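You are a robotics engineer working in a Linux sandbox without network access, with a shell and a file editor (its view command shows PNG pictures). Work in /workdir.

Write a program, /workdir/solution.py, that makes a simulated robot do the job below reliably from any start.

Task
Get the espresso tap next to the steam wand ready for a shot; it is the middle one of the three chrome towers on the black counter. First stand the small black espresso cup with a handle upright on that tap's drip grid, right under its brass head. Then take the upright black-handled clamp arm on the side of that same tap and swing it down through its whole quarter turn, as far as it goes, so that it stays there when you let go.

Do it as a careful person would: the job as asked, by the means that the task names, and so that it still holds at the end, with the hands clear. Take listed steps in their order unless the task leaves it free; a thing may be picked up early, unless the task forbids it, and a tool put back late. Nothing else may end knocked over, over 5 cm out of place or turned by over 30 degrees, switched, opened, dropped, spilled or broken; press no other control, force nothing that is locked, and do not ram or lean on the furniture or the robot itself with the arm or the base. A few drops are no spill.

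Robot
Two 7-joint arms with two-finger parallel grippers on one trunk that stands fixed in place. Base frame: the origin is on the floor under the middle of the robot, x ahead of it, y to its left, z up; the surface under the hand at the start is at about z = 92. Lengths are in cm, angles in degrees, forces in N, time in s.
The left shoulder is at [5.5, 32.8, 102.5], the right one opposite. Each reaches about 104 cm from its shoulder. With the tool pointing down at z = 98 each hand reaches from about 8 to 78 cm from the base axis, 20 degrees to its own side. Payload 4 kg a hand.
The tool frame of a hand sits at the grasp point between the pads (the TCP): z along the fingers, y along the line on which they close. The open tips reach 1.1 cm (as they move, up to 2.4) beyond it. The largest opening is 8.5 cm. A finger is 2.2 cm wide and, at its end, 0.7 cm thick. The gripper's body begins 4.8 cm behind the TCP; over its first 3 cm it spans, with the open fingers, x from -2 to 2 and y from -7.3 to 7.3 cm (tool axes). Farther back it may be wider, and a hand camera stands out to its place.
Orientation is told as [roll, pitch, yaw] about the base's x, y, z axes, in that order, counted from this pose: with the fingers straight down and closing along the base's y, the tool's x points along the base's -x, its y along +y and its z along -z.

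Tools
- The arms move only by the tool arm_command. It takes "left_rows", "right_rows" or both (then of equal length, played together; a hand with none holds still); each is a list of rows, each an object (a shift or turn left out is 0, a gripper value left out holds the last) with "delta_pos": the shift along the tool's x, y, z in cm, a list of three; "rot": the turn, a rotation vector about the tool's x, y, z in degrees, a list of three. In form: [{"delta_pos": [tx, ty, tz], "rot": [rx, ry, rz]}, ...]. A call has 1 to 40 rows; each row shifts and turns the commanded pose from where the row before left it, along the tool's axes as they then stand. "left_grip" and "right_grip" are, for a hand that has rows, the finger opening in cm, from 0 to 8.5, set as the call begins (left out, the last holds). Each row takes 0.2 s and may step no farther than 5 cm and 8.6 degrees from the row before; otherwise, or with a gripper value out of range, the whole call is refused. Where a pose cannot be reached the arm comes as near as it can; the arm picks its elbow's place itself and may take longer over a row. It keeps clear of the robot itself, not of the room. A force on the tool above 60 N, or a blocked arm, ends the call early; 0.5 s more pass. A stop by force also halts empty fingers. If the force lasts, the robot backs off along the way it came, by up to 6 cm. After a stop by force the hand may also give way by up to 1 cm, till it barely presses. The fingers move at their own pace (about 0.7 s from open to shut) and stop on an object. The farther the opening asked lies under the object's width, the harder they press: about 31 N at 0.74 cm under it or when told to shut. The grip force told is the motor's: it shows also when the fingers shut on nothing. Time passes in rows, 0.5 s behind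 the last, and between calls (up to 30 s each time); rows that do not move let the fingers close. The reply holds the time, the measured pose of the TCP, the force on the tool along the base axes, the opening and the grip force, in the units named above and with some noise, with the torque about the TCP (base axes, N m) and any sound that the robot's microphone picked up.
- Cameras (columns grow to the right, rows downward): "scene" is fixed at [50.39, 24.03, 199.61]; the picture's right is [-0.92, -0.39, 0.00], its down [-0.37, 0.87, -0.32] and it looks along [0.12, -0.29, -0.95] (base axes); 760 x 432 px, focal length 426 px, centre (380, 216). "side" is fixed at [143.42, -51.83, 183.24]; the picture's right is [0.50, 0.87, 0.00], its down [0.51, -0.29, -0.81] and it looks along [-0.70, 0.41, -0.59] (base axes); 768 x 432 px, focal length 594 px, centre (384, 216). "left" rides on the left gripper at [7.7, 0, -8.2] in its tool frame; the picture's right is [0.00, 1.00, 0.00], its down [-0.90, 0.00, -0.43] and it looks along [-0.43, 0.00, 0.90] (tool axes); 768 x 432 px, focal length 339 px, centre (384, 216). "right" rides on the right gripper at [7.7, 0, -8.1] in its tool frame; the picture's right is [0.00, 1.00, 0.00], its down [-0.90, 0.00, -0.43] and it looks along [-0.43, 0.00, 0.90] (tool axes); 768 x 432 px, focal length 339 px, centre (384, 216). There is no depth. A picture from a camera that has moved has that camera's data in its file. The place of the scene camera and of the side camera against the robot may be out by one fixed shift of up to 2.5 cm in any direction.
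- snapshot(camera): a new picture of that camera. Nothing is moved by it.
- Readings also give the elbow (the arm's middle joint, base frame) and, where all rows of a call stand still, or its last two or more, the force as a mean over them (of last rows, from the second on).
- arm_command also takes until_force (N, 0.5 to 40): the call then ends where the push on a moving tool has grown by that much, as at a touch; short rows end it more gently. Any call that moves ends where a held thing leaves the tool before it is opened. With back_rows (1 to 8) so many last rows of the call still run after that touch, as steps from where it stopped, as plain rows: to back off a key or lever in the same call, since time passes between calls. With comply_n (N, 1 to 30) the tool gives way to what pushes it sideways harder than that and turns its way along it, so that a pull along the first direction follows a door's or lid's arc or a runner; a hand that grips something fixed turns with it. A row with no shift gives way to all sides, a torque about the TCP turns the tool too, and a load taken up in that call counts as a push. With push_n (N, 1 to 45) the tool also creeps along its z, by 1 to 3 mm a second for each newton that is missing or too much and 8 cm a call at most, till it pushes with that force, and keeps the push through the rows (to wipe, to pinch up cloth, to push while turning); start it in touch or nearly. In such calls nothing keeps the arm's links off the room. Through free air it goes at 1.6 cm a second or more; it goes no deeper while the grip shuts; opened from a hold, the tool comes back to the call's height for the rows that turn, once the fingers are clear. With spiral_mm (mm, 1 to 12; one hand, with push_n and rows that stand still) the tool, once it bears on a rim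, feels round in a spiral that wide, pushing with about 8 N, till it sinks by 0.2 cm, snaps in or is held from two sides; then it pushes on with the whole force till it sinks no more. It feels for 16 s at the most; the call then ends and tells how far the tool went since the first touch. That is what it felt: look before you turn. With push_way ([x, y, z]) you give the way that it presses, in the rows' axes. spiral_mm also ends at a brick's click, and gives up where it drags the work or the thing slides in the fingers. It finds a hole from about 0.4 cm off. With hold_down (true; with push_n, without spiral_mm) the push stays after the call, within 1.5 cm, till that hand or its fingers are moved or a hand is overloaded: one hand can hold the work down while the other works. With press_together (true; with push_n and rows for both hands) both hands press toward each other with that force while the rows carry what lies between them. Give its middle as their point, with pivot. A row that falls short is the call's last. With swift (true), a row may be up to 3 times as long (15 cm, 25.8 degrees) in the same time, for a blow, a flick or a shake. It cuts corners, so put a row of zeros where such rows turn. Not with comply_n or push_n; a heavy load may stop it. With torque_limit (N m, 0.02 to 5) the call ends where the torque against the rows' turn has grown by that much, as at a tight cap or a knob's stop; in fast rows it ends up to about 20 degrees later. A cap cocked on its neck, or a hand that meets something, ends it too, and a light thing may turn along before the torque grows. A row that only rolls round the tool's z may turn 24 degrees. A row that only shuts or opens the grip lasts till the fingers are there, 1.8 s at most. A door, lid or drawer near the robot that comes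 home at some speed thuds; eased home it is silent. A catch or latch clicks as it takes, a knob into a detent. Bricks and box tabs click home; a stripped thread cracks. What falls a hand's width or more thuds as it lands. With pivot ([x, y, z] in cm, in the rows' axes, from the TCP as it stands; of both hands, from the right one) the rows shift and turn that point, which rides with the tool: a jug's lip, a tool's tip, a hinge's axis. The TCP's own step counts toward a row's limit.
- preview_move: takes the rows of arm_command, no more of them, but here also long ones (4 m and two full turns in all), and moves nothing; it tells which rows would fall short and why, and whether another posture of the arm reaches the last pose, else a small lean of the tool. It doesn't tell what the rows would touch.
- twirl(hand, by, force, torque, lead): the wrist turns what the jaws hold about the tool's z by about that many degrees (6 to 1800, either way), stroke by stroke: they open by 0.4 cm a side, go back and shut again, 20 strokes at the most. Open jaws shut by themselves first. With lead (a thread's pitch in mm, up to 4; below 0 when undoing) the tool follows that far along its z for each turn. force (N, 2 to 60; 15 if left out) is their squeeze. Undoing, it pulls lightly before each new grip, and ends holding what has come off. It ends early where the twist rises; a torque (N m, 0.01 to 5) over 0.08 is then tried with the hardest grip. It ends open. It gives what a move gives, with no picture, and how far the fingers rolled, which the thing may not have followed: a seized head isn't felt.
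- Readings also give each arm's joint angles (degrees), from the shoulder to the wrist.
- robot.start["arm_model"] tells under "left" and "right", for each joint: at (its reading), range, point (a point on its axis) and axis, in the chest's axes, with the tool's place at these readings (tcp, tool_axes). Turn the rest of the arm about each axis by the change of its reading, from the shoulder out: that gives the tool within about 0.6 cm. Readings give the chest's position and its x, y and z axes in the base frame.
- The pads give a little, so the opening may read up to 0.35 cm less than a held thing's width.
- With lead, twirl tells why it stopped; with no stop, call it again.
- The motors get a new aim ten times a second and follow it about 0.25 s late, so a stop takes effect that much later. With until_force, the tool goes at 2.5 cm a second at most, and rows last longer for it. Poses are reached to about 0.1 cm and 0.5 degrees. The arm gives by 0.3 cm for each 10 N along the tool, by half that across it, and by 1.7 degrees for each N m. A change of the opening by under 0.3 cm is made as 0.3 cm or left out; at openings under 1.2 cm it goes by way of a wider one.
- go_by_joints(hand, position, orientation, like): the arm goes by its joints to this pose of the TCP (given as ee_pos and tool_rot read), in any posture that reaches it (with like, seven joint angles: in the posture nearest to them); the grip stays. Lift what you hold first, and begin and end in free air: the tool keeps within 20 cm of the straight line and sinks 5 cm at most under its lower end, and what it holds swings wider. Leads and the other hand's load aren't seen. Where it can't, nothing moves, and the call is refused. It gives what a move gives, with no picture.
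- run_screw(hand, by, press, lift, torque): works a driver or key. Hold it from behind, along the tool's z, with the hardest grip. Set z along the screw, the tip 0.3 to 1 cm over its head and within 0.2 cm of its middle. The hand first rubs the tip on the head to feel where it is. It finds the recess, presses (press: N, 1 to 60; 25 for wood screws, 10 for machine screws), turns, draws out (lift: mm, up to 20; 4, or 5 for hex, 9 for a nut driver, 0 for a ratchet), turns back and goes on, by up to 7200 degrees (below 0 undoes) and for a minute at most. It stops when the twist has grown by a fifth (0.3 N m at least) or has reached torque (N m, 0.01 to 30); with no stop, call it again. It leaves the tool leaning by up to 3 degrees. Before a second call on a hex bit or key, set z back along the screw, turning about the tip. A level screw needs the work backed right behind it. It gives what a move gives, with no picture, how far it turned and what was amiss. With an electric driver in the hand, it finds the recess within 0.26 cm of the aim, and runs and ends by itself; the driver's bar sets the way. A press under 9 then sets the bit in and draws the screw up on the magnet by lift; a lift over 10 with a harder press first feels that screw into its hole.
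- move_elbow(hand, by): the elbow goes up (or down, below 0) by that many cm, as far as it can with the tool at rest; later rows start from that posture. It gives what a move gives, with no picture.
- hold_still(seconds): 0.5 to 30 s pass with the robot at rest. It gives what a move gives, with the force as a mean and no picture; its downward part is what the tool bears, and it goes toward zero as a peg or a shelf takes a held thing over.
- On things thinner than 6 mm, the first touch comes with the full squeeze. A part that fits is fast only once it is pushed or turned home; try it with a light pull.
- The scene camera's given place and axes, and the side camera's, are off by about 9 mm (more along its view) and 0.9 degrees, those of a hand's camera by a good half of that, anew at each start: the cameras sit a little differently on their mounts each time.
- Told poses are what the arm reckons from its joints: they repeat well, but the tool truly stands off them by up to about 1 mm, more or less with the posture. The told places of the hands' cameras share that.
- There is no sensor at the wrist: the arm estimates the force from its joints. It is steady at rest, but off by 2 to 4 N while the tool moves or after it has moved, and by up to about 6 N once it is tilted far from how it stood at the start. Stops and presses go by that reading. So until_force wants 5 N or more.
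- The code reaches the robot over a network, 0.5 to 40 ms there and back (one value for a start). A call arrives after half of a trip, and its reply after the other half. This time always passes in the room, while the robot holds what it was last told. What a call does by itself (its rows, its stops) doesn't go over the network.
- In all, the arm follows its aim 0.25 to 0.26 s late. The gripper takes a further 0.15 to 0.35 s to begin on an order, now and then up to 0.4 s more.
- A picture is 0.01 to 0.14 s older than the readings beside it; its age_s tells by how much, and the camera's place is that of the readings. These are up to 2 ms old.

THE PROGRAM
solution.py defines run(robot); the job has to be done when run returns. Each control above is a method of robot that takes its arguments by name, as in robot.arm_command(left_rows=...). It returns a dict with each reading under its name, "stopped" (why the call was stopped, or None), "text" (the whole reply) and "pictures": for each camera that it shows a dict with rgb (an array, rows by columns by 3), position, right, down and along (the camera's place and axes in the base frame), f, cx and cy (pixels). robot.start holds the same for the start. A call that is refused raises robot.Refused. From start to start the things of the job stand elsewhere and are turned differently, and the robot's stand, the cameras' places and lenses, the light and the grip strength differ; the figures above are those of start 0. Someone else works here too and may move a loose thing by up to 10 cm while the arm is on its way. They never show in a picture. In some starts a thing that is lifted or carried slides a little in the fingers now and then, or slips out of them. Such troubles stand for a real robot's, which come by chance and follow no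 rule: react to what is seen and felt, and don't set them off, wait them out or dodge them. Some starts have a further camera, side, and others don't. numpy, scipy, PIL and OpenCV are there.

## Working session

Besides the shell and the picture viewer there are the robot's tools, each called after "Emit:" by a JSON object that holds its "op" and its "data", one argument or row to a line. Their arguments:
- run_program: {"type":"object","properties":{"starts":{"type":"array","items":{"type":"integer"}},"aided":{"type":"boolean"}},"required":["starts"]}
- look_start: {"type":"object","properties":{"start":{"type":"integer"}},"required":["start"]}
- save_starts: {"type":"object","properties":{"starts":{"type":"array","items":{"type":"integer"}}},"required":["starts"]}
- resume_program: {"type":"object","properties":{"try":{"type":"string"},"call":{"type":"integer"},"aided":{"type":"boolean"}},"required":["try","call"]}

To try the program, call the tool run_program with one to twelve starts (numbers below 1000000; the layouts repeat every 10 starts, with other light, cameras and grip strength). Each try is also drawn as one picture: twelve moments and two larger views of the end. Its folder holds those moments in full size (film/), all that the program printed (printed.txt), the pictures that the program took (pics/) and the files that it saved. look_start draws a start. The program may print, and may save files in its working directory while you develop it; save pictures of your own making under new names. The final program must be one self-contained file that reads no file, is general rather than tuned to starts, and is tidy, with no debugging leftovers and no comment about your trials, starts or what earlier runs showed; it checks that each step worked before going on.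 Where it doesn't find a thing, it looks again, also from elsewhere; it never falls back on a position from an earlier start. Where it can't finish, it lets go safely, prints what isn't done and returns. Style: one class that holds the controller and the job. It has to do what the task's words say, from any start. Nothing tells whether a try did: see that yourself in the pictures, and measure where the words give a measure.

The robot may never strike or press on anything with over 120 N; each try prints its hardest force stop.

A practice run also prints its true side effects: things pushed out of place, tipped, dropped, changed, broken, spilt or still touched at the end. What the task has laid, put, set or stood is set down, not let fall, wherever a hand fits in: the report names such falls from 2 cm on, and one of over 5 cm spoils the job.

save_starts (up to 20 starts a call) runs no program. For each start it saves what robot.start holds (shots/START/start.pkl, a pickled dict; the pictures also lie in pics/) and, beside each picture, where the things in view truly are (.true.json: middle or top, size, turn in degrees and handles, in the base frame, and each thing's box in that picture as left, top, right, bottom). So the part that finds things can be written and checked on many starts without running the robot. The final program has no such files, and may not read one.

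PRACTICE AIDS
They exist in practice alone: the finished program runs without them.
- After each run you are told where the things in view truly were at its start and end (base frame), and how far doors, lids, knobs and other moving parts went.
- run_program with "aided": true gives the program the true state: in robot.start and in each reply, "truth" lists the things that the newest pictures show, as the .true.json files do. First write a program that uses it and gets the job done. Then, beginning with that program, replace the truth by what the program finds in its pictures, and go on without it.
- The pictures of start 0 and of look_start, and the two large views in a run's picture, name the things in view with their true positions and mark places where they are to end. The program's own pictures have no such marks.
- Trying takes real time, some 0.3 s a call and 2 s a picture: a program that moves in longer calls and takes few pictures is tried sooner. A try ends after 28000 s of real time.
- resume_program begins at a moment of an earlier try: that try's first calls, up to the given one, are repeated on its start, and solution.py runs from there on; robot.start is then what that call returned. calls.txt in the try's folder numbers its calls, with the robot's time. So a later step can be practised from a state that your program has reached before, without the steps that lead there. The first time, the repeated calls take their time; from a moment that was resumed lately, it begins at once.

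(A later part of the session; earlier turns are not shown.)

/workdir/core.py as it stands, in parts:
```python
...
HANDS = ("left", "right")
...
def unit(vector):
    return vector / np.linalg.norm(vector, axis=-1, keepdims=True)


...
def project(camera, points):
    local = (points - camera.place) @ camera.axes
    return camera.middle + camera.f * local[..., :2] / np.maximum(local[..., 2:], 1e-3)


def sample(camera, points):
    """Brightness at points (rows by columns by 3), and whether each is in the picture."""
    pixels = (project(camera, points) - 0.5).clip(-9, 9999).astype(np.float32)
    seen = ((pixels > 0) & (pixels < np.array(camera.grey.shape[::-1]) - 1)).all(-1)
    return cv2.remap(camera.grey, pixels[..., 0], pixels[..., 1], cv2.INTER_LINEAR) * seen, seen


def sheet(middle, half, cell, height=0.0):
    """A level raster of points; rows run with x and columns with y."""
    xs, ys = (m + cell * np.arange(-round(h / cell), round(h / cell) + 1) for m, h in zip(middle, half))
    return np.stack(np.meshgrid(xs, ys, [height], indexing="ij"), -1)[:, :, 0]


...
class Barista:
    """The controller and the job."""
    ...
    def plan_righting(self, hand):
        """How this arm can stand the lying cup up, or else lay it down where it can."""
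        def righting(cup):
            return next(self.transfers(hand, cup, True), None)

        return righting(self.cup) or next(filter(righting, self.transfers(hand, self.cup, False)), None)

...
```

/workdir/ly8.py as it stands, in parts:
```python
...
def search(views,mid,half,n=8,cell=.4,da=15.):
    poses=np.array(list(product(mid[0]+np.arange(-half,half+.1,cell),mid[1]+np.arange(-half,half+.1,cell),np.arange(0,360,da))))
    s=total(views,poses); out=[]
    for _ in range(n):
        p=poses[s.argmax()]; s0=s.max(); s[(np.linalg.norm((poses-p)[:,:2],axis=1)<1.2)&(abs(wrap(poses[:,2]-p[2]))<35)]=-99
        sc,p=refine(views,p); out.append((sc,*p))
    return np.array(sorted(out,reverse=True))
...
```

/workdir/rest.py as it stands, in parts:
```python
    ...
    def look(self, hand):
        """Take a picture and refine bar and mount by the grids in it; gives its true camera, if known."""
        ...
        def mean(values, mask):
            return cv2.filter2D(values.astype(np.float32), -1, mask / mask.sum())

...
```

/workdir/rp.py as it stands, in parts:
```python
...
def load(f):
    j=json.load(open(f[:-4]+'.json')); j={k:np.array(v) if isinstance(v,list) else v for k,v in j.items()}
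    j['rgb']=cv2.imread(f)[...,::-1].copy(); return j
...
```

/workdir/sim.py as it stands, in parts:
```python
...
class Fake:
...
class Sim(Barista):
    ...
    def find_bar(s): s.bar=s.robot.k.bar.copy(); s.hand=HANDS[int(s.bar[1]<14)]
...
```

```bash
cd /workdir; cat job.py; cat tail.py; echo ------; cat dev.py; echo -----; cat tipdev.py
```

```text
    def back_off(self, hand):
        """Let go and, if the hand is close to something, draw it back by the freest way."""
        if self.seat is not None:
            self.set_down(hand)
        self.grip(hand, OPEN)
        pose = self.pose(hand)

        def freedom(way):
            path = route([pose] + way)
            gap = self.hand_gaps(path, OPEN, self.loose_solids(cup=False))[2:].min()
            return gap > 0, len(self.rehearse(hand, self.joints(hand)[None], path)), min(0.4, gap)

        if self.hand_gaps(route([pose]), OPEN, self.loose_solids())[0] < 2.5:
            ways = [self.approach(pose)[1::-1], [shifted(pose, 9)], [shifted(pose, 3, 7)], [shifted(pose, 6)]]
            self.follow(hand, max(ways, key=freedom), 1.0)

    # ---- The job ----

    def find_bar(self):
        """Find the bar roughly in a view from afar and choose the arm for it."""
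        pictures = self.readings["pictures"]
        for attempt in range(4):
            score, bar = max((self.spot_bar(dict(picture)) for picture in pictures.values()), key=lambda spot: spot[0])
            if score > 0.45:
                self.bar = bar
                self.hand = HANDS[int(bar[1] < 14)]
                return
            for hand in HANDS if attempt < 2 else ():
                place, axes = self.pose(hand)
                self.follow(hand, [(place + (0, 0, 2), turn("y", -15) @ axes)], until_force=10)
            pictures = {name: self.picture(name) for name in pictures}
        raise Unfinished("the espresso bar was not found")

    def survey(self, hand):
        """Look at the drip grids from three sides, which tells where bar and camera really are."""
        for yaw, y in ((15, 18), (-15, 18), (45, 18), (0, 0), (-15, 0), (45, 0), (0, 18), (30, 18), (60, 18)):
            known = sum(view.hand == hand for view in self.views)
            if known < 3 and self.view_from(hand, (-2, y), yaw, 26, margin=4 if self.views else 7):
                self.watch_cup(hand)
        if not any(view.hand == hand for view in self.views):
            raise Unfinished("the drip grids were not recognised")

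    def locate_cup(self):
        """Look at the cup from close by; where it isn't seen, from elsewhere; if it lies, stand it up."""
        for tries_left in (3, 2, 1, 0):
            last = np.array([*GRIDS[0], 0]) if self.cup is None else self.cup.place
            views = [(last, yaw, 15) for yaw in (25, 0, 55, -25)]
            views += [((-8, y), yaw, 20) for yaw, y in product((20, -15, 45), (30, 0, 15))]
            self.misses = []
            if any(self.view_from(self.hand, *view) and self.watch_cup(self.hand) for view in views):
                return
            if tries_left and self.misses:
                self.right_cup(last)
        raise Unfinished("the cup was not found standing upright")

    def move_lying(self, hand, plan):
        """Take the lying cup, carry it as planned and set it down; True if it was held all the way."""
        held = self.follow(hand, [plan.grasp], 0.5, until_force=10)
        self.grip(hand, 3.5 if held else OPEN)
        for pose in plan.carry:
            held = held and self.opening(hand) > 4 and self.follow(hand, [pose], 0.5, until_force=10)
        if self.opening(hand) > 4 and self.readings[f"{hand}_finger_force"] > 5:
            self.follow(hand, [shifted(self.pose(hand), up=-4)], 0.12, until_force=5)
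        self.grip(hand, OPEN)
        self.cup.place = self.pose(hand)[0] * (1, 1, 0)
        self.follow(hand, [shifted(self.pose(hand), 8, 1)], 1.0)
        return held

    def right_cup(self, last):
        """Look for the cup lying on its side and stand it up, if need be after fetching it to the front."""
        self.find_tamper()
        del self.misses[4:]
        self.cup = self.find_lying(last, 14)
        for _ in range(6):
            expected, plan, hand = self.cup, self.plan_for_either_arm(self.plan_righting), self.hand
            if plan is None:
                raise Unfinished("the cup seems to lie on its side where it can't be taken")
            if not self.travel(hand, plan.postures) or self.watch_cup(hand):
                return
            self.cup = self.find_lying(expected.place, 3)
            if self.cup.fit < 0.15:
                return
            if np.linalg.norm(self.cup.place - expected.place) < 0.6 and abs(wrap(self.cup.facing - expected.facing)) < 12:
                self.misses = []
                if not self.move_lying(hand, plan) or plan.upright or self.watch_cup(hand):
                    return
                self.cup.place, self.cup.facing = plan.place, plan.facing

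    def holds_cup(self, hand):
        return 5.7 < self.opening(hand) < 6.8

    def take_cup(self, hand, yaw, hold, leeway):
        """Close in on the cup with a look at each step, unless it has moved; True if it is then lifted."""
        expected = self.cup.place
        self.grip(hand, OPEN)
        for step in range(5):
            seen = self.watch_cup(hand)
            pose, approach = self.pose(hand), self.approach(self.cup_pose(self.cup.place, yaw, *hold))
            left = np.linalg.norm(approach[2][0] - pose[0])
            if left < 0.35 and (seen or step and self.hidden(hand, self.cup.place)):
                self.grip(hand, 4.5)
                if not self.holds_cup(hand):
                    return False
                self.seat = (self.cup.place - pose[0]) @ pose[1] * (1, 0, 1)
                return self.follow(hand, [shifted(pose, up=0.6 * LIFT)], 0.3)
            goal = approach[1 if left > 9 else 2]
            if not seen or np.linalg.norm(self.cup.place - expected) > leeway:
                return False
            if self.hand_gaps(route([pose, goal]), OPEN)[1:].min() < 0.25:
                return False
            if not self.follow(hand, [goal], 0.5, until_force=10):
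                return False
        return False

    def set_down(self, hand):
        """Lower the held cup till it stands, and let go."""
        foot = self.held_foot(hand)
        if self.opening(hand) > 4.8:
            self.follow(hand, [shifted(self.pose(hand), up=-foot[2] - 0.6)], 0.12, until_force=5)
        self.grip(hand, OPEN)
        self.seat, self.cup = None, SimpleNamespace(place=foot * (1, 1, 0), votes=0 * DIRECTIONS)

    def carry_cup(self, hand, plan):
        """Carry the cup in short legs with a look after each; where it slides, take it anew."""
        slide = np.zeros(3)
        for place, axes in list(zip(*route(plan.carry, 2.8, 12)))[1:]:
            if not self.follow(hand, [(place, axes)], 0.5, until_force=10):
                return
            slide = self.cup_slide(hand, slide)
            if slide is None or np.linalg.norm(slide) > 0.7 or not self.holds_cup(hand):
                slide = np.zeros(3)
                self.set_down(hand)
                if not self.take_cup(hand, np.degrees(np.arctan2(axes[1, 2], axes[0, 2])), plan.hold, 2.5):
                    return
        place, axes = self.pose(hand)
        miss = (self.held_foot(hand) + slide) * (1, 1, 0)
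        path = route([(place, axes), (place - miss, axes)])
        if 0.2 < np.linalg.norm(miss) < 1.5 and self.hand_gaps(path, self.opening(hand)).min() > 0.4:
            self.follow(hand, [(place - miss, axes)], 0.3, until_force=10)

    def plan_for_either_arm(self, planner):
        """A plan for the arm in use or else, once that is parked, for the other one."""
        plan, other = planner(self.hand), HANDS[self.hand == "left"]
        if plan is None and planner(other) and self.travel(self.hand, [self.arms[self.hand].at]):
            self.hand = other
            self.survey(other)
            plan = planner(other)
        return plan

    def stand_cup(self, tolerance=0.7):
        """Bring the cup under the head, planning anew whenever it is not where it should be."""
        self.locate_cup()
        for limit in np.linspace(tolerance, UNDER_HEAD, 10):
            if np.linalg.norm(self.cup.place) < limit:
                return
            plan, hand = self.plan_for_either_arm(self.plan_cup), self.hand
            if plan is None:
                break
            if self.travel(hand, plan.postures) and self.take_cup(hand, plan.yaw, plan.hold, 1.0):
                self.carry_cup(hand, plan)
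            self.back_off(hand)
            if not self.watch_cup(hand):
                self.locate_cup()
        if np.linalg.norm(self.cup.place) > UNDER_HEAD:
            raise Unfinished("the cup could not be brought under the head")

    def holds_lever(self, hand):
        return 1.0 < self.opening(hand) < 2.4

    def felt_angle(self, hand):
        """How far the clamp arm is swung down, by the place of the fingers that hold it."""
        place, axes = self.pose(hand)
        x, _, z = place + 0.7 * axes[:, 2] - LEVER_PIVOT
        return LEVER_LEAN - np.degrees(np.arctan2(x, z))

    def take_lever(self, hand, hold):
        """Go in on the clamp arm, a little below where it should stand, and shut; True if it is there."""
        if not self.follow(hand, [self.lever_pose(self.lever_angle + 2, *hold)], 0.5, until_force=10):
            return False
        self.grip(hand, 0)
        return self.holds_lever(hand)

    def pull_lever(self, hand, hold):
        """Swing the held clamp arm down till it follows no farther; True if that is at its stop."""
        asked, at_stop = self.lever_angle, False
        while asked < LEVER_TRAVEL + 25 and not at_stop:
            before = self.felt_angle(hand)
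            step = max(4.0, min(20.0, LEVER_TRAVEL - 6 - before))
            arc = [self.lever_pose(angle, *hold) for angle in np.linspace(asked, asked + step, 4)]
            self.follow(hand, arc[1:], 0.4, start=arc[0])
            asked += step
            if self.readings["stopped"] or not self.holds_lever(hand):
                return False
            self.lever_angle = self.felt_angle(hand)
            at_stop = self.lever_angle > LEVER_TRAVEL - 4 and self.felt_angle(hand) - before < 0.35 * step
        eased = self.lever_pose(self.felt_angle(hand) + 1, *hold)
        self.follow(hand, [eased], 0.4, start=self.lever_pose(asked, *hold))
        return at_stop

    def release_lever(self, hand):
        """Open the fingers and draw them straight off the clamp arm."""
        self.grip(hand, 3.8)
        self.follow(hand, [shifted(self.pose(hand), 9)], 1.0)

    def locate_lever(self, hand, hold):
        """Look at the clamp arm; where it isn't seen, from other places along its swing."""
        views = [shifted(self.lever_pose(angle, *hold), 12) for angle in (75, 40, 5)]
        return self.watch_lever(hand) or any(
            self.travel(hand, self.postures(hand, view)) and self.watch_lever(hand) for view in views)

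    def swing_lever(self):
        """Swing the clamp arm down to its stop, let go, and see or else feel that it has stayed there."""
        for _ in range(5):
            plan, hand = self.plan_for_either_arm(self.plan_lever), self.hand
            if plan is None:
                raise Unfinished("the clamp arm is out of reach")
            expected = self.lever_angle
            self.grip(hand, 4.5)
            if not self.travel(hand, plan.postures) or self.watch_lever(hand) and abs(self.lever_angle - expected) > 5:
                continue
            at_stop = self.take_lever(hand, plan.hold) and self.pull_lever(hand, plan.hold)
            self.release_lever(hand)
            stays_at = self.lever_angle if self.locate_lever(hand, plan.hold) else expected
            if at_stop and stays_at > LEVER_TRAVEL - 4:
                return
        raise Unfinished("the clamp arm could not be swung down to its stop")

    def work(self):
        """Do the job; where it can't be finished, let go and tell what is left."""
        steps = [(self.stand_cup, "standing the cup under the head"),
                 (self.swing_lever, "swinging the clamp arm down"),
                 (lambda: self.stand_cup(UNDER_HEAD), "making sure that the cup still stands there")]
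        try:
            self.find_bar()
            self.survey(self.hand)
            while steps:
                steps[0][0]()
                del steps[0]
            print("Done: the cup stands under the head and the clamp arm is down.")
        except (Unfinished, self.robot.Refused) as trouble:
            if self.hand:
                self.back_off(self.hand)
            print(f"Not done: {'; '.join(name for _, name in steps)}. Reason: {trouble}.")


def run(robot):
    Barista(robot).work()
------

import pickle, time as _t
np.set_printoptions(precision=2,suppress=True,linewidth=170)
_print=print
_log=[]
def log(*a):
    _log.append(' '.join(str(x) for x in a)); open('log.txt','a').write(_log[-1]+'\n')
class Logged:
    def __init__(s,r): s.r=r; s.start=r.start; s.Refused=r.Refused; s.truth=None
    def __getattr__(s,n):
        f=getattr(s.r,n)
        def g(**k):
            try: o=f(**k)
            except s.r.Refused as e:
                log('  REFUSED',n,e); _print('REFUSED',n); raise
            if 'truth' in o: s.truth=o['truth']
            h=k.get('hand') or ('left' if 'left_rows' in k else 'right' if 'right_rows' in k else None)
            if h and 'time' in o:
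                log(f"  {o['time']:.1f} {n[:5]} {h[0]} {len(k.get(h+'_rows',[]))} {o[h+'_ee_pos']} F{o[h+'_wrist_force']} o{o[h+'_opening']} g{o[h+'_finger_force']} q{np.round(o[h+'_joint angles']).astype(int).tolist()}",
                      ('like err %.1f'%abs(np.array(k['like'])-o[h+'_joint angles']).max()) if 'like' in k else '',('STOP '+o['stopped'][:110]) if o['stopped'] else '',[l for l in o['text'].split('\n') if 'sound' in l or 'hear' in l or 'short' in l] or '')
            return o
        return g
class Dev(Barista):
    def __init__(s,r):
        super().__init__(r); s.saved=[]
    def look(s,hand):
        n=len(s.views);c=super().look(hand)
        log('look',hand,'ok' if c else None,len(s.views[-1].points) if len(s.views)>n else 'NOMARKS','bar',s.bar,'mount',s.mounts[hand])
        if c:
            s.saved.append(dict(cam=SimpleNamespace(**{**vars(c),'grey':np.round(c.grey).astype(np.uint8)}),hand=hand,bar=s.bar.copy(),truth=s.robot.truth,pose=s.pose(hand),time=s.readings['time']))
            pickle.dump(s.saved,open('views.pkl','wb'))
        return c
    def watch_cup(s,hand):
        o=super().watch_cup(hand)
        t=[(t['centre'],t['yaw'],t['tilt']) for t in s.robot.truth or [] if t['name']=='espresso cup']
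        log('CUP',o,s.cup and (s.cup.place[:2],float(wrap(DIRECTIONS[s.cup.votes.argmax()])),round(float(s.cup.votes.max()),1)),t)
        return o
def _trace(name):
    f=getattr(Barista,name)
    def g(s,*a,**k):
        t=_t.process_time();o=f(s,*a,**k)
        r=o if not isinstance(o,SimpleNamespace) else {k:v for k,v in vars(o).items() if k not in ('postures','carry')}
        log('>>',name,r,'t=%.0f cpu=%.1f'%(s.readings['time'],_t.process_time()-t),'lever %.1f'%s.lever_angle if 'lever' in name else '')
        return o
    setattr(Dev,name,g)
for _n in 'find_bar survey locate_cup view_from travel plan_cup take_cup cup_slide carry_cup set_down stand_cup plan_lever watch_lever take_lever pull_lever swing_lever'.split(): _trace(_n)
def run(robot):
    Dev(Logged(robot)).work()
-----

import zlib
class Tipper(Dev):
    """Practice only: knocks the cup over once, instead of the first grasp."""
    tipped=False
    def knock(s,hand):
        rng=np.random.default_rng(zlib.crc32(s.robot.start['pictures']['left']['rgb'].tobytes())+SEED)
        for _ in range(400):
            d=rng.choice([90,90,60,40,120,-90,-60,-120,10]); yaw=rng.uniform(-10,45); far=rng.uniform(3,8)
            c=s.cup.place+(0,0,5.85); ax=aim(yaw,8)
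            tip=lambda p:(p-1.6*ax[:,2],ax)
            a,b=tip(c-6.5*heading(d)),tip(c+(far-3)*heading(d))
            poses=[shifted(a,10,2),a,b,shifted(b,3,1.2),shifted(b,14,3)]
            if s.hand_gaps(route(poses),0.5).min()<0.5 or s.hand_gaps(route(poses[:2]),0.5,[(*np.repeat(s.cup.place[:2],2),0,5.5,3.2)]).min()<0.4: continue
            if s.gap(np.array([[s.cup.place+(0,0,3.4)+(far+3)*heading(d)]]),3.0)[0]<0: continue
            st=s.rehearse(hand,s.postures(hand,poses[0]),route(poses))
            if len(st): break
        log('KNOCK',d,yaw,far)
        s.grip(hand,0.5); s.travel(hand,st); s.follow(hand,poses[1:2],1.5); s.follow(hand,poses[2:3],2.0); s.follow(hand,poses[3:],1.5); s.grip(hand,OPEN)
    def plan_cup(s,hand):
        if s.tipped: return super().plan_cup(hand)
        s.tipped=True; s.knock(hand)
        return s.after(hand)
```

```bash
cd /workdir; cat sim.py; echo -----; cat rp.py; echo -----; cat ly10.py; echo ----; cat pl2.py; echo ----; cat ed.py; cat lg.py
```

```text
"""Kinematic harness: no pictures, true cup, random moves and slides."""
from corefull import *
import pickle,time,sys,copy
np.set_printoptions(precision=1,suppress=True,linewidth=170)
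L=[(73,-8.5,73.1,28.4,-107),(73,21.5,72.9,58.7,-142),(78,-23.5,77.7,10.8,27),(78,6.5,74.2,43.8,74),(68,-23.5,63.9,11.8,173),(68,46.5,71.1,79.2,4),(73,31.5,67.9,60.4,115),(73,31.5,75.1,63.8,97),(78,26.5,73.5,59.5,-8),(73,-38.5,73,-3.6,48)]
class Refused(Exception): pass
class Fake:
    Refused=Refused
    def __init__(s,lay,rng,slide):
        s.start=pickle.load(open(f'shots/{lay}/start.pkl','rb')); s.r=dict(s.start); s.rng=rng; s.slide_p=slide
        s.k=Barista(SimpleNamespace(start=s.start)); x,y,cx,cy,h=L[lay%10]; s.k.bar=np.array([x,y,92.3,0.])
        s.cup=np.array([cx-x,cy-y,0])-1.3*heading(h); s.h=h; s.held=None; s.off=np.zeros(3); s.notes=[]; s.calls=0; s.mingap=9; s.slides=0; s.hops=0
    def put(s,hand,q):
        p,a=[v[0] for v in s.k.forward(hand,q[None])[:2]]
        s.r=dict(s.r); s.r[hand+'_joint angles']=q.tolist(); s.r[hand+'_ee_pos']=(p+s.k.bar[:3]).tolist()
        s.r[hand+'_tool_rot']=Rotation.from_matrix(a@DOWN).as_euler('xyz',degrees=True).tolist(); s.r['stopped']=None; s.k.readings=s.r
        g=s.k.hand_gaps((p[None],a[None]),s.r[hand+'_opening'])[0]; s.mingap=min(s.mingap,g)
        if s.held is not None:
            s.cup=p+a@s.held[0]; s.h=s.held[1]+np.degrees(np.arctan2(a[1,2],a[0,2]))
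        else:
            b=hand_balls(s.r[hand+'_opening']); w=p+b[:,:3]@a.T-s.cup
            d=np.hypot((np.hypot(w[:,0],w[:,1])-3.1).clip(0),(w[:,2]-5.55).clip(0))-b[:,3]
            if d.min()<-0.15 and 'touch' not in s.notes: s.notes.append('touch')
        return p,a
    def arm_command(s,**k):
        s.calls+=1; hand='left' if 'left_rows' in k else 'right'; s.k.readings=s.r
        p,a=s.k.pose(hand); q=s.k.joints(hand)
        if hand+'_grip' in k:
            o=k[hand+'_grip']; loc=(s.cup+(0,0,4.4)-p)@a; s.r=dict(s.r)
            if o<6 and abs(loc[1])<1.2 and -2<loc[2]<2.9 and abs(loc[0])<2.5:
                s.r[hand+'_opening']=6.2; s.held=[(s.cup-p)@a*(1,0,1),s.h-np.degrees(np.arctan2(a[1,2],a[0,2]))]
            else:
                s.r[hand+'_opening']=max(o,1.7); 
                if s.held is not None: s.held=None; s.cup=s.cup*(1,1,0)
        for row in k[hand+'_rows']:
            p=p+a@np.array(row.get('delta_pos',(0,0,0))); a=a@Rotation.from_rotvec(row.get('rot',(0,0,0)),degrees=True).as_matrix()
            qq,m=s.k.inverse(hand,q[None],(p,a),5); q=qq[0]
            if m[0]>0.4 and 'short' not in s.notes: s.notes.append('short')
            s.put(hand,q)
        if s.held is not None and s.cup[2]>0.5 and s.slides<3 and s.rng.random()<s.slide_p:
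            s.held[0]=s.held[0]+np.array([-1.1,0,s.rng.uniform(-.5,1)]); s.slides+=1; s.put(hand,q)
        return s.r
    def go_by_joints(s,hand,like,**k):
        s.calls+=1; s.hops+=1
        for q in np.linspace(s.r[hand+'_joint angles'],like,8): s.put(hand,q)
        return s.r
    def hold_still(s,**k): return s.r
class Sim(Barista):
    moved=False; move_to=None; verbose=False
    def find_bar(s): s.bar=s.robot.k.bar.copy(); s.hand=HANDS[int(s.bar[1]<14)]
    def look(s,hand): s.views.append(SimpleNamespace(hand=hand,pose=s.pose(hand)))
    def visible(s,hand):
        p,a=s.pose(hand); ax=a@np.array([[0,1,0],[-.9,0,-.43],[-.43,0,.9]]).T
        cam=SimpleNamespace(place=p+a@LENS,axes=ax,f=339,middle=np.array([384,216]))
        rim=s.robot.cup+(0,0,5.35)+2.85*heading(np.arange(0,360,15.)); px=project(cam,rim)
        ok=((px>0)&(px<(768,432))).all(1)
        ok&=s.gap(np.linspace(cam.place,rim,60).swapaxes(0,1),0.01)>0
        return ok.mean()>0.72
    def watch_cup(s,hand):
        s.look(hand)
        if not s.visible(hand): return False
        s.cup=SimpleNamespace(place=s.robot.cup*(1,1,0)+s.robot.rng.normal(0,.05,3)*(1,1,0),votes=-abs(wrap(DIRECTIONS-s.robot.h))/30); return True
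    def take_cup(s,hand,*a):
        if s.move_to is not None and not s.moved: s.moved=True; s.robot.cup=s.move_to
        return super().take_cup(hand,*a)
    def cup_slide(s,hand,last):
        return s.robot.cup-s.held_foot(hand) if s.visible(hand) else last if s.hidden(hand,s.held_foot(hand)) else None
    def pull_lever(s,hand,hold):
        s.follow(hand,[s.lever_pose(a,*hold) for a in np.linspace(s.lever_angle,85,10)]); s.lever_angle=85
        if s.late: s.robot.cup=s.robot.cup+heading(s.robot.rng.uniform(0,360))*s.robot.rng.uniform(1.3,4); s.late=False
        return True
    late=True
    def watch_lever(s,hand): return s.robot.rng.random()<0.5
def trace(name):
    f=getattr(Sim,name)
    def g(s,*a,**k):
        t=time.process_time();o=f(s,*a,**k); dt=time.process_time()-t
        if s.verbose: print('  ',name,o if not isinstance(o,SimpleNamespace) else {k:v for k,v in vars(o).items() if k not in ('postures','carry')},'cpu %.1f'%dt,s.robot.cup,s.pose(s.hand)[0])
        if name=='travel' and not o and len(a[1]) and 'notravel' not in s.robot.notes: s.robot.notes.append('notravel')
        return o
    setattr(Sim,name,g)
for n in 'view_from travel plan_cup take_cup carry_cup locate_cup plan_lever back_off watch_cup'.split(): trace(n)
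def one(seed,slide=0.05,move=True,verbose=False):
    import io,contextlib
    rng=np.random.default_rng(seed); r=Fake(seed%10,rng,slide); b=Sim(r); b.verbose=verbose; c0=r.cup.copy()
    while move:
        m=r.cup+heading(rng.uniform(0,360))*rng.uniform(4,10)
        if b.gap(np.array([[m+(0,0,3.3),m+(0,0,3.3)+3.9*heading(r.h)]]),np.array([3.3,1.6]))[0]>0.2: b.move_to=m; break
    t=time.time(); out=io.StringIO()
    if verbose: b.work()
    else:
        with contextlib.redirect_stdout(out): b.work()
    ok=out.getvalue().startswith('Done')
    return ok,f"{seed} {b.hand[0]} to {None if b.move_to is None else b.move_to[:2]} h{L[seed%10][4]} end {r.cup[:2]} slides {r.slides} calls {r.calls} hops {r.hops} gap {r.mingap:.2f} {r.notes} cpu {time.time()-t:.0f} {'' if ok else out.getvalue()[-60:].strip()}",r
def job(seed):
    ok,line,r=one(seed,*ARGS); return ok,line,bool(r.notes) or r.mingap<0.2
if __name__=='__main__':
    if sys.argv[1]=='v': print(one(int(sys.argv[2]),float(sys.argv[3]),int(sys.argv[4]),True)[1])
    else:
        from multiprocessing import Pool
        ARGS=(float(sys.argv[3]),int(sys.argv[4]))
        res=Pool(2).map(job,range(int(sys.argv[1]),int(sys.argv[2])),1)
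        for ok,line,odd in res:
            if not ok or odd or len(res)<=10: print(line)
        print(sum(r[0] for r in res),'of',len(res))
-----
"""Replay the hand pictures of a run through look()/find_cup."""
from corefull import *
import pickle,json,glob,sys,os
np.set_printoptions(precision=2,suppress=True,linewidth=170)
def load(f):
    j=json.load(open(f[:-4]+'.json')); j={k:np.array(v) if isinstance(v,list) else v for k,v in j.items()}
    j['rgb']=cv2.imread(f)[...,::-1].copy(); return j
def replay(run,start):
    st=pickle.load(open(f'shots/{start}/start.pkl','rb'))
    b=Barista(SimpleNamespace(start=st)); b.find_bar(); out=[]
    for f in sorted(glob.glob(f'{run}/pics/*_{b.hand}.png'))[1:]:
        b.picture=lambda cam,f=f: load(f)
        c=b.look(b.hand); out.append((f,c))
    return b,out
if __name__=='__main__':
    b,out=replay(sys.argv[1],int(sys.argv[2]))
    print(b.bar)
    for f,c in out: print(f[-13:],c and c.place,c and b.find_cup(c))
    pickle.dump(out,open('v/'+os.path.basename(sys.argv[1])+'.pkl','wb'))
-----
from rp import *
import time
from ly6 import cases
C=cases(); b=Barista(SimpleNamespace(start=pickle.load(open('shots/54/start.pkl','rb'))))
for s in C:
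    b.misses=[C[s][0][0][1]]+C[s][1]; t=time.time(); r=b.find_lying(np.array([-1,35,0.]),14); print(s,r.place,r.facing,round(r.fit,2),'%.1f'%(time.time()-t))
for run,s in (('runs/018_start54',54),('runs/017_start42',42)):
    b,out=replay(run,s); print([b.find_cup(c) is not None for _,c in out]); b.find_tamper(); print(b.solids[-1])
    b.misses=[c for _,c in out[7:11]] if s==54 else [c for _,c in out[6:10]]; b.cup=b.find_lying(np.array([-2,35,0.]),14); print(b.cup.place,b.cup.facing,b.cup.fit)
    t=time.time()
    for h in HANDS:
        p=b.plan_righting(h); print(h,p and (p.grasp[0],p.grasp[1][:,2],p.upright,p.place,p.facing,[c[0] for c in p.carry]),time.time()-t)
----
from sim import *
def one(seed):
    rng=np.random.default_rng(seed); r=Fake(seed%10,rng,0); b=Sim(r); b.find_bar()
    while True:
        d=rng.uniform(0,360); m=r.cup+heading(d)*rng.uniform(5,13); f=rng.uniform(-180,180)
        if b.gap(np.array([[m+(0,0,3.3)+1.6*heading(f),m+(0,0,3.3)-0.6*heading(f)]]),np.array([3.1,3.0]))[0]>0.1: break
    b.cup=SimpleNamespace(place=m,facing=f); t=time.process_time()
    for hand in (b.hand,HANDS[b.hand=='left']):
        p=b.plan_righting(hand)
        if p: break
    return bool(p),f"{seed} {m[:2]} f{f:.0f} {hand[0]}{'' if hand==b.hand else '!'} {p and (p.upright,p.place[:2],p.facing)} cpu {time.process_time()-t:.1f}"
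if __name__=='__main__':
    from multiprocessing import Pool
    res=Pool(2).map(one,range(int(sys.argv[1]),int(sys.argv[2])),1)
    for ok,l in res:
        if not ok or len(res)<=30 or '!' in l: print(l)
    print(sum(r[0] for r in res),len(res))
----
def sub(f, old, new):
    s=open(f).read(); assert s.count(old)==1,(f,old[:60],s.count(old)); open(f,'w').write(s.replace(old,new))
def cut(f, a, b, new):
    s=open(f).read(); i=s.index(a); j=s.index(b,i) if b else len(s); open(f,'w').write(s[:i]+new+s[j:])
import sys,re
for f in sys.argv[1:]:
    print('==',f); out=[]; o=''
    for l in open(f+'/log.txt'):
        l=l.strip()
        m=re.search(r' o([\d.]+) g',l)
        if m: o=m.group(1)
        if l.startswith('>> cup_slide'):
            v=re.findall(r'-?\d+\.\d*',l.split('t=')[0]); out.append(('.' if max(abs(float(x)) for x in v)<0.25 else '(%s|%s)'%(','.join('%.1f'%float(x) for x in v),o)) if v else '(None|%s)'%o)
        elif l.startswith('CUP'): 
            v=re.findall(r'-?\d+\.\d*',l); out.append('C'+l.split()[1][0]+'['+','.join('%.1f'%float(x) for x in v[:2])+']')
        elif l.startswith('>>') and l.split()[1] not in ('view_from','travel','survey','find_bar','stand_cup','swing_lever','carry_cup','locate_cup'): out.append(re.sub(r" cpu=\S+|[{}']|np.float64",'',l[3:]).strip()+';')
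        elif 'STOP' in l: out.append('STOP@z%s'%re.search(r'([\d.]+)\] F',l).group(1))
        elif 'REFUSED' in l or l.startswith('>> travel False') and 'cpu=0.0' not in l: out.append(l[:40]) if not out or out[-1][:10]!=l[:10] else 0
    print(' '.join(out).replace('. .','..').replace('. .','..'))
```

```bash
cd /workdir; export OMP_NUM_THREADS=1 OPENBLAS_NUM_THREADS=1; nproc; ls runs | tr '\n' ' '; ls runs/017_start42 runs/017_start42/pics | tr '\n' ' '; cat runs/017_start42/printed.txt | tail -20; python3 ly10.py
```

```text
1
002_start0 003_start0 004_start2 005_start2 006_start2 007_start0 007_start1 007_start3 007_start4 007_start5 008_start2 009_start10 009_start11 009_start16 009_start17 010_start11 011_start11 011_start12 011_start13 012_start20 012_start21 012_start24 012_start25 012_start28 012_start29 013_start2 013_start4 013_start5 013_start6 013_start8 014_start30 014_start31 014_start32 014_start33 014_start34 014_start35 015_start36 015_start37 015_start38 015_start39 015_start40 015_start41 015_start42 015_start43 015_start44 015_start45 016_start0 016_start1 016_start3 016_start5 017_start40 017_start41 017_start42 018_start46 018_start47 018_start48 018_start49 018_start50 018_start51 018_start52 018_start53 018_start54 018_start55 020_start0 020_start1 020_start2 020_start3 020_start4 020_start5 020_start6 020_start7 020_start8 020_start9 runs/017_start42: calls.txt film film.png log.txt pics printed.txt solution.py views.pkl  runs/017_start42/pics: 000_left.json 000_left.png 000_right.json 000_right.png 000_scene.json 000_scene.png 000_side.json 000_side.png 009_right.json 009_right.png 014_right.json 014_right.png 025_right.json 025_right.png 034_right.json 034_right.png 038_right.json 038_right.png 041_right.json 041_right.png 046_right.json 046_right.png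 051_right.json 051_right.png 059_right.json 059_right.png 065_right.json 065_right.png 072_right.json 072_right.png 075_right.json 075_right.png 082_right.json 082_right.png 087_right.json 087_right.png 090_right.json 090_right.png 097_right.json 097_right.png 101_right.json 101_right.png 105_right.json 105_right.png Not done: standing the cup under the head; swinging the clamp arm down; making sure that the cup still stands there. Reason: the cup was not found standing upright.
5 [ 7.  39.6  0. ] 48.75 0.28 1.5
7 [-1.4 37.   0. ] 60.0 0.31 1.5
9 [-0.25 42.55  0.  ] 92.5 0.28 1.5
42 [-1.65 46.65  0.  ] 106.25 0.31 1.4
54 [ 4.55 39.4   0.  ] 253.75 0.32 1.4
0 [ 2.7  46.35  0.  ] 332.5 0.22 0.9
2 [ 6.95 26.95  0.  ] 82.5 0.19 1.4
3 [-0.4  42.25  0.  ] 321.25 0.27 1.0
4 [10.7 37.4  0. ] 118.75 0.17 1.4
[True, True, False, True, True, False, False, False, False, False, False]
[ 0.   3.  52.  55.   0.   9.   2.9]
[ 4.65 39.4   0.  ] 252.5 0.3071999524110908
left (array([ 2.66, 40.03,  3.77]), array([ 0.84, -0.27, -0.47]), False, array([-22,  22,   0]), np.float64(270.0), [array([ 2.66, 40.03,  4.87]), array([-16.99,  32.17,   4.87]), array([-24.08,  22.  ,   5.37])]) 0.44620299339294434
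right (array([ 1.7 , 39.06,  3.61]), array([ 0.96,  0.11, -0.26]), False, array([-17,  19,   0]), np.float64(246.0), [array([ 1.7 , 39.06,  4.71]), array([-17.95,  31.2 ,   4.71]), array([-19.97,  19.  ,   5.21])]) 0.9229938983917236
[True, True, False, True, True, False, False, False, False, False, False, False, False, False, False, False, False, False]
[12.5 14.  58.  59.   0.   9.   2.9]
[-1.65 46.65  0.  ] 106.25 0.31403281365215735
left None 0.3886301517486572
right None 0.7699193954467773
```

```bash
cd /workdir; python3 - <<'E'
import json,glob
T=[(73,-8.5),(73,21.5),(78,-23.5),(78,6.5),(68,-23.5),(68,46.5),(73,31.5),(73,31.5),(78,26.5),(73,-38.5)]
for s in range(10):
    seen={}
    for f in glob.glob(f'shots/{s}/**/*.true.json',recursive=True):
        j=json.load(open(f))
        L=j if isinstance(j,list) else j.get('things',j)
        for t in L:
            seen[t['name']]=t
    if s==0: print(list(seen)); print(seen[list(seen)[0]])
    for n,t in seen.items():
        if 'port' in n or 'tamp' in n or 'grind' in n:
            c=t.get('centre') or t.get('top')
            print(s,n,round(c[0]-T[s][0],1),round(c[1]-T[s][1],1),round(c[2]-92.3,1),t.get('size'),t.get('yaw'))
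E
cat mont.py; python3 - <<'E'
from PIL import Image
a=[Image.open(f'/workdir/runs/017_start42/pics/{n}_right.png') for n in ('046','051','059','065')]
m=Image.new('RGB',(1536,864))
for i,x in enumerate(a): m.paste(x,((i%2)*768,(i//2)*432))
m.save('/workdir/v/c42.png')
E
```

```text
['espresso cup', 'right espresso tap drip tray', 'right espresso tap clamp lever', 'portafilter', 'hand tamper', 'left espresso tap paddle', 'espresso grinder hopper gate', 'milk jug', 'left espresso tap volume dial', 'steam tower stop at dial', 'steam wand', 'left espresso tap shower head', 'left espresso tap clamp lever', 'right espresso tap paddle', 'right espresso tap shower head']
{'name': 'espresso cup', 'centre': [73.1, 28.4, 95.1], 'size': [8.7, 6.1, 5.5], 'yaw': -107.0, 'tilt': 0, 'foot_top_z': [92.3, 97.9], 'box': [307, 410, 368, 432]}
0 portafilter -6.2 0.0 13.8 [8.6, 19.6, 3.2] -90.0
0 hand tamper -8.6 54.0 4.2 [5.7, 5.7, 9.0] 90.0
0 espresso grinder hopper gate -18.9 70.5 31.7 None None
1 portafilter -31.5 53.5 1.3 [8.6, 19.6, 3.2] -90.0
1 hand tamper -13.3 54.0 4.2 [5.7, 5.7, 9.0] 90.0
1 espresso grinder hopper gate -18.9 70.5 31.7 None None
2 portafilter -6.2 0.0 13.8 [8.6, 19.6, 3.2] -90.0
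2 hand tamper -19.2 54.0 4.2 [5.7, 5.7, 9.0] 90.0
2 espresso grinder hopper gate -18.9 70.5 31.7 None None
3 espresso grinder double dose key -27.4 67.0 19.2 None None
4 espresso grinder double dose key -27.4 67.0 19.2 None None
4 espresso grinder single dose key -27.4 74.0 19.2 None None
4 espresso grinder hopper gate -18.9 70.5 31.7 None None
4 portafilter -6.2 0.0 13.8 [8.6, 19.6, 3.2] -90.0
4 hand tamper 1.7 54.0 4.2 [5.7, 5.7, 9.0] 90.0
6 espresso grinder double dose key -27.4 67.0 19.2 None None
7 portafilter -39.1 53.5 1.3 [8.6, 19.6, 3.2] -90.0
7 hand tamper -20.9 54.0 4.2 [5.7, 5.7, 9.0] 90.0
7 espresso grinder double dose key -27.4 67.0 19.2 None None
8 portafilter -35.8 53.5 1.3 [8.6, 19.6, 3.2] -90.0
8 espresso grinder double dose key -27.4 67.0 19.2 None None
9 espresso grinder single dose key -27.4 74.0 19.2 None None
9 espresso grinder double dose key -27.4 67.0 19.2 None None
9 espresso grinder hopper gate -18.9 70.5 31.7 None None
9 portafilter -6.2 0.0 13.8 [8.6, 19.6, 3.2] -90.0
9 hand tamper -2.0 57.7 4.2 [5.7, 5.7, 9.0] 90.0
import sys,cv2,numpy as np
def mont(files,out,cols=2,scale=1.0,labels=None):
    ims=[]
    for i,f in enumerate(files):
        im=cv2.imread(f) if isinstance(f,str) else f.copy()
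        if scale!=1: im=cv2.resize(im,None,fx=scale,fy=scale,interpolation=cv2.INTER_AREA if scale<1 else cv2.INTER_CUBIC)
        lab=labels[i] if labels else (f[-40:] if isinstance(f,str) else str(i))
        cv2.putText(im,lab,(5,15),0,0.5,(0,255,255),1)
        ims.append(im)
    H=max(i.shape[0] for i in ims);W=max(i.shape[1] for i in ims)
    rows=(len(ims)+cols-1)//cols
    M=np.zeros((rows*H,cols*W,3),np.uint8)
    for i,im in enumerate(ims):
        r,c=divmod(i,cols);M[r*H:r*H+im.shape[0],c*W:c*W+im.shape[1]]=im
    cv2.imwrite(out,M)
if __name__=='__main__':
    mont(sys.argv[4:],sys.argv[1],int(sys.argv[2]),float(sys.argv[3]))
```

View /workdir/v/c42.png

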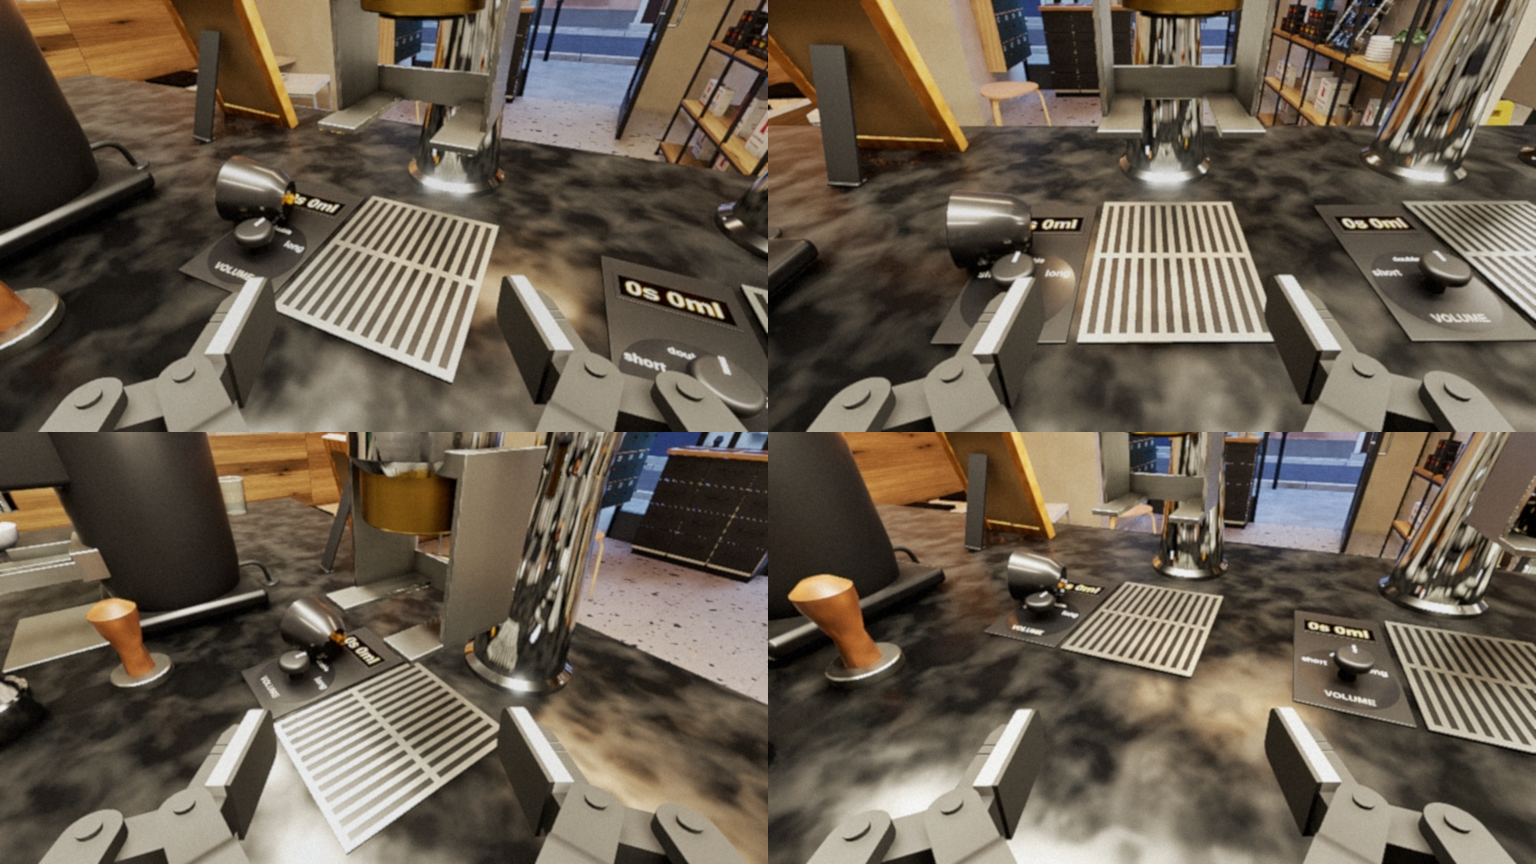

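```bash
cd /workdir; export OMP_NUM_THREADS=1 OPENBLAS_NUM_THREADS=1; cat > pl4.py <<'E'
from sim import *
rng=np.random.default_rng(0); r=Fake(2,rng,0); b=Sim(r); b.find_bar()
b.cup=SimpleNamespace(place=np.array([-1.65,46.65,0]),facing=106.)
for name,so in (('tamper only',[b.solids[-2],(-19.5,-19,53.5,54.5,0,9,2.9)]),('both',[(-48,-27,49,58,0,3,0),(-19.5,-19,53.5,54.5,0,9,2.9)])):
    b.solids[-2:]=so
    for h in HANDS:
        p=b.plan_righting(h); print(name,h,p and (p.grasp[0],p.grasp[1][:,2],p.upright,p.place,p.facing,[c[0] for c in p.carry]))
E
python3 pl4.py; sed -i 's/Pool(2)/Pool(1)/' sim.py pl2.py; time python3 sim.py 0 60 0.0 1
```

```text
tamper only left None
tamper only right None
both left (array([-2.4, 46.4,  3.9]), array([ 0.8,  0.2, -0.6]), False, array([-28,   8,   0]), np.float64(90.0), [array([-2.4, 46.4,  7.2]), array([-15.8,  41.1,   7.2]), array([-28.8,   8. ,   5.5])])
both right (array([-2.4, 46.4,  3.9]), array([ 0.8,  0.2, -0.6]), False, array([-17,  19,   0]), np.float64(120.0), [array([-2.4, 46.4,  7.2]), array([-15.8,  41.1,   7.2]), array([-17.7,  18.6,   5.5])])
11 l to [ 5.8 43.1] h-142 end [0. 0.] slides 0 calls 114 hops 33 gap -0.18 [] cpu 6 
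30 r to [ 1.1 44.7] h-107 end [-0.1 -0.1] slides 0 calls 113 hops 40 gap -0.25 [] cpu 5 
34 r to [ 6.4 35.4] h173 end [ 6.4 35.4] slides 0 calls 19 hops 19 gap 2.52 [] cpu 4 there. Reason: the cup could not be brought under the head.
41 l to [ 7.2 44.4] h-142 end [ 7.2 44.4] slides 0 calls 18 hops 18 gap 3.91 [] cpu 3 there. Reason: the cup could not be brought under the head.
51 l to [ 6.4 35.9] h-142 end [ 6.4 35.9] slides 0 calls 18 hops 18 gap 3.91 [] cpu 4 there. Reason: the cup could not be brought under the head.
57 of 60
real	3m9.892s
user	3m8.209s
sys	0m1.623s
```

```bash
cd /workdir; export OMP_NUM_THREADS=1 OPENBLAS_NUM_THREADS=1; cat > tp.py <<'E'
from rp import *
import re
T=[(73,-8.5),(73,21.5),(78,-23.5),(78,6.5),(68,-23.5),(68,46.5),(73,31.5),(73,31.5),(78,26.5),(73,-38.5)]
TX=[-8.6,-13.3,-19.2,7.9,1.7,-11.1,16.5,-20.9,-17.6,-2]
b=Barista(SimpleNamespace(start=pickle.load(open('shots/54/start.pkl','rb'))))
def find(pics):
    points,score=sheet((-2,55),(24,4),0.5),0
    for pic in pics:
        camera=b.camera(pic)
        red,_,blue=np.moveaxis(pic['rgb']/pic['rgb'].mean((0,1)),-1,0)
        camera.grey=cv2.GaussianBlur((red-blue)/(red+blue+0.2),(0,0),1).astype(np.float32)
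        aside=np.cross(unit((points-camera.place)*(1,1,0)),(0,0,2.6))
        handle=np.min([sample(camera,points+(0,0,z))[0] for z in (2.5,4,5.5,7,8)],0)
        around=np.max([sample(camera,points+side*aside+(0,0,4))[0] for side in (-1,1)],0).clip(0)
        score=score+(handle-around).clip(0)
    m=score>0.75*score.max()
    return score.max(),points[m].min(0)[:2] if m.any() else 0,points[m].max(0)[:2] if m.any() else 0
for run in sorted(glob.glob('runs/01[4-8]*'))+sorted(glob.glob('runs/020*')):
    s=int(re.search(r'start(\d+)',run).group(1)); b.bar=np.array([*T[s%10],92.3,0])
    fs=sorted(glob.glob(run+'/pics/*_left.png')+glob.glob(run+'/pics/*_right.png')); fs=[f for f in fs if '/000_' not in f][:6]
    sc,lo,hi=find([load(f) for f in fs]); print(run[5:],len(fs),'%.2f'%sc,lo,hi,TX[s%10],'' if lo is not 0 and lo[0]-1.2<TX[s%10]<hi[0]+1.2 else 'BAD')
E
python3 -W ignore tp.py
```

```text
014_start30 6 1.87 [-10.  51.] [-9.5 51. ] -8.6 
014_start31 6 0.56 [-14.  51.] [16.  58.5] -13.3 
014_start32 6 0.48 [12.  54.5] [16.5 56.5] -19.2 BAD
014_start33 6 0.51 [ 5.  51.5] [ 5.  51.5] 7.9 BAD
014_start34 6 1.42 [-1.5 51. ] [-1. 51.] 1.7 BAD
014_start35 6 0.78 [-11.5  51.5] [-10.   53.5] -11.1 
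015_start36 6 0.39 [14.5 53. ] [16.  53.5] 16.5 
015_start37 6 0.26 [-21.5  51. ] [16.5 59. ] -20.9 
015_start38 6 0.82 [-19.  51.] [16. 59.] -17.6 
015_start39 6 1.35 [-4.  55.5] [-2. 58.] -2 
015_start40 6 1.92 [-9.5 51.5] [-8.  53.5] -8.6 
015_start41 6 0.84 [-14.  51.] [17. 59.] -13.3 
015_start42 6 0.74 [14.5 56.5] [15.  57.5] -19.2 BAD
015_start43 6 1.00 [ 5. 51.] [ 7.5 52.5] 7.9 
015_start44 6 1.62 [-1.5 51. ] [-1.  51.5] 1.7 BAD
015_start45 6 0.58 [-13.  51.] [15.5 58.5] -11.1 
016_start0 6 0.26 [-8.5 52. ] [16. 57.] -8.6 
016_start1 6 0.50 [-15.5  51. ] [-13.  51.] -13.3 
016_start3 6 0.48 [ 6.  53.5] [ 7.5 54.5] 7.9 
016_start5 6 0.53 [-12.5  51. ] [-10.5  51.5] -11.1 
017_start40 6 1.96 [-9.5 51.5] [-8.  53.5] -8.6 
017_start41 6 0.83 [-14.  51.] [17. 59.] -13.3 
017_start42 6 0.78 [14.5 57. ] [14.5 57. ] -19.2 BAD
018_start46 6 0.49 [13.5 52. ] [14.5 52.5] 16.5 BAD
018_start47 6 0.39 [-22.5  51. ] [-21.   52.5] -20.9 
018_start48 6 0.81 [15.  57.5] [15.5 58. ] -17.6 BAD
018_start49 6 1.52 [-3.  54.5] [-1.  56.5] -2 
018_start50 6 1.59 [-10.  51.] [-9.  51.5] -8.6 
018_start51 6 0.53 [-15.  51.] [15.5 59. ] -13.3 
018_start52 6 0.33 [-20.5  51. ] [16.5 59. ] -19.2 
018_start53 6 1.33 [ 6.5 51.5] [ 9.  53.5] 7.9 
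018_start54 6 1.64 [-0.5 51. ] [ 0.5 52. ] 1.7 BAD
018_start55 6 0.97 [-12.  51.] [-11.5  51. ] -11.1 
020_start0 6 0.55 [-10.5  51. ] [17. 59.] -8.6 
020_start1 6 0.97 [-14.5  51. ] [-13.   51.5] -13.3 
020_start2 6 0.73 [16.5 58. ] [16.5 58. ] -19.2 BAD
020_start3 6 0.66 [ 6. 54.] [ 6. 54.] 7.9 BAD
020_start4 6 1.62 [-1.  51.5] [ 0.5 53. ] 1.7 BAD
020_start5 6 0.82 [-12.  51.] [-12.  51.] -11.1 
020_start6 6 0.74 [14. 52.] [15. 53.] 16.5 BAD
020_start7 6 0.36 [-23.  51.] [-21.   55.5] -20.9 
020_start8 6 1.15 [-19.5  51. ] [14.5 58.5] -17.6 
020_start9 6 0.50 [-5.5 51. ] [-4. 52.] -2 BAD
```

```bash
cd /workdir; export OMP_NUM_THREADS=1 OPENBLAS_NUM_THREADS=1; cat > tp0.py <<'E'
from rp import *
import re
D={}
for run in sorted(glob.glob('runs/01[5-8]*'))+sorted(glob.glob('runs/020*')):
    s=int(re.search(r'start(\d+)',run).group(1))
    st=pickle.load(open(f'shots/{s%10}/start.pkl','rb')); b=Barista(SimpleNamespace(start=st)); b.find_bar()
    fs=sorted(glob.glob(f'{run}/pics/*_{b.hand}.png'))[1:7]; out=[]
    for f in fs:
        b.picture=lambda cam,f=f: load(f)
        b.look(b.hand)
    for f in fs:
        c=b.camera(load(f),b.mounts[b.hand]); c.grey=None; out.append((f,c))
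    D[run]=(s,out)
pickle.dump(D,open('v/tamper.pkl','wb'))
E
time python3 tp0.py; cat > tp1.py <<'E'
from rp import *
TX=[-8.6,-13.3,-19.2,7.9,1.7,-11.1,16.5,-20.9,-17.6,-2]
D=pickle.load(open('v/tamper.pkl','rb'))
for run,(s,out) in list(D.items())[::3]:
    L=[]
    for f,c in out[:4]:
        rgb=load(f)['rgb'].astype(float); n=rgb/rgb.mean((0,1))
        for p in ((TX[s%10],57.7 if s%10==9 else 54,5),):
            u,v=project(c,np.array(p)).astype(int)
            if 2<u<765 and 2<v<430: r,g,bl=n[v-1:v+2,u-1:u+2].mean((0,1)); L.append('(%.2f %.2f)'%((r-g)/(r+g+.2),(g-bl)/(g+bl+.2)))
        u,v=project(c,np.array((15,57.5,5))).astype(int)
        if 2<u<765 and 2<v<430: r,g,bl=n[v-1:v+2,u-1:u+2].mean((0,1)); L.append('[%.2f %.2f]'%((r-g)/(r+g+.2),(g-bl)/(g+bl+.2)))
    print(run[5:],*L)
E
python3 tp1.py
```

```text
015_start36 (0.24 0.26) [0.14 0.34] (0.23 0.25) [0.09 0.15] (0.22 0.27) [0.18 0.31]
015_start39 [0.10 0.29] (0.24 0.27) [0.14 0.26] (0.25 0.32) [0.26 0.50]
015_start42 [0.26 0.49] [0.05 0.30] (0.23 0.27) [0.07 0.10] [0.27 0.51]
015_start45 (0.24 0.29) [0.23 0.39] [0.07 0.29] (0.21 0.24) [0.12 0.21] (0.23 0.28) [0.16 0.29]
016_start3 (0.23 0.25) [0.17 0.30] (0.23 0.23) [0.15 0.28] (-0.00 0.02) [0.06 0.07]
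017_start41 [0.08 0.31] (0.21 0.26) [0.11 0.18] [0.01 0.05] (0.22 0.28) [0.25 0.49]
018_start47 [0.06 0.30] (0.22 0.27) [0.14 0.24] [0.16 0.29]
018_start50 (0.26 0.33) [0.27 0.48] [0.22 0.45] (0.23 0.27) [0.15 0.24] (0.25 0.31) [0.26 0.51]
018_start53 (0.23 0.23) [0.27 0.52] (0.23 0.25) [0.14 0.26] (0.24 0.26) [0.21 0.36]
020_start0 (0.25 0.29) [0.27 0.50] [0.15 0.37] (0.23 0.25) [0.09 0.15] (0.24 0.31) [0.28 0.52]
020_start3 (0.24 0.25) [0.15 0.29] (0.23 0.25) [0.14 0.26] (0.00 0.02) [0.01 0.07]
020_start6 (0.25 0.31) [0.08 0.28] (0.23 0.24) [0.09 0.16] (0.23 0.29) [0.20 0.36]
020_start9 [0.06 0.27] (0.25 0.29) [0.01 0.03] (0.25 0.32) [0.26 0.49]
real	2m17.358s
user	2m17.483s
sys	0m2.479s
```

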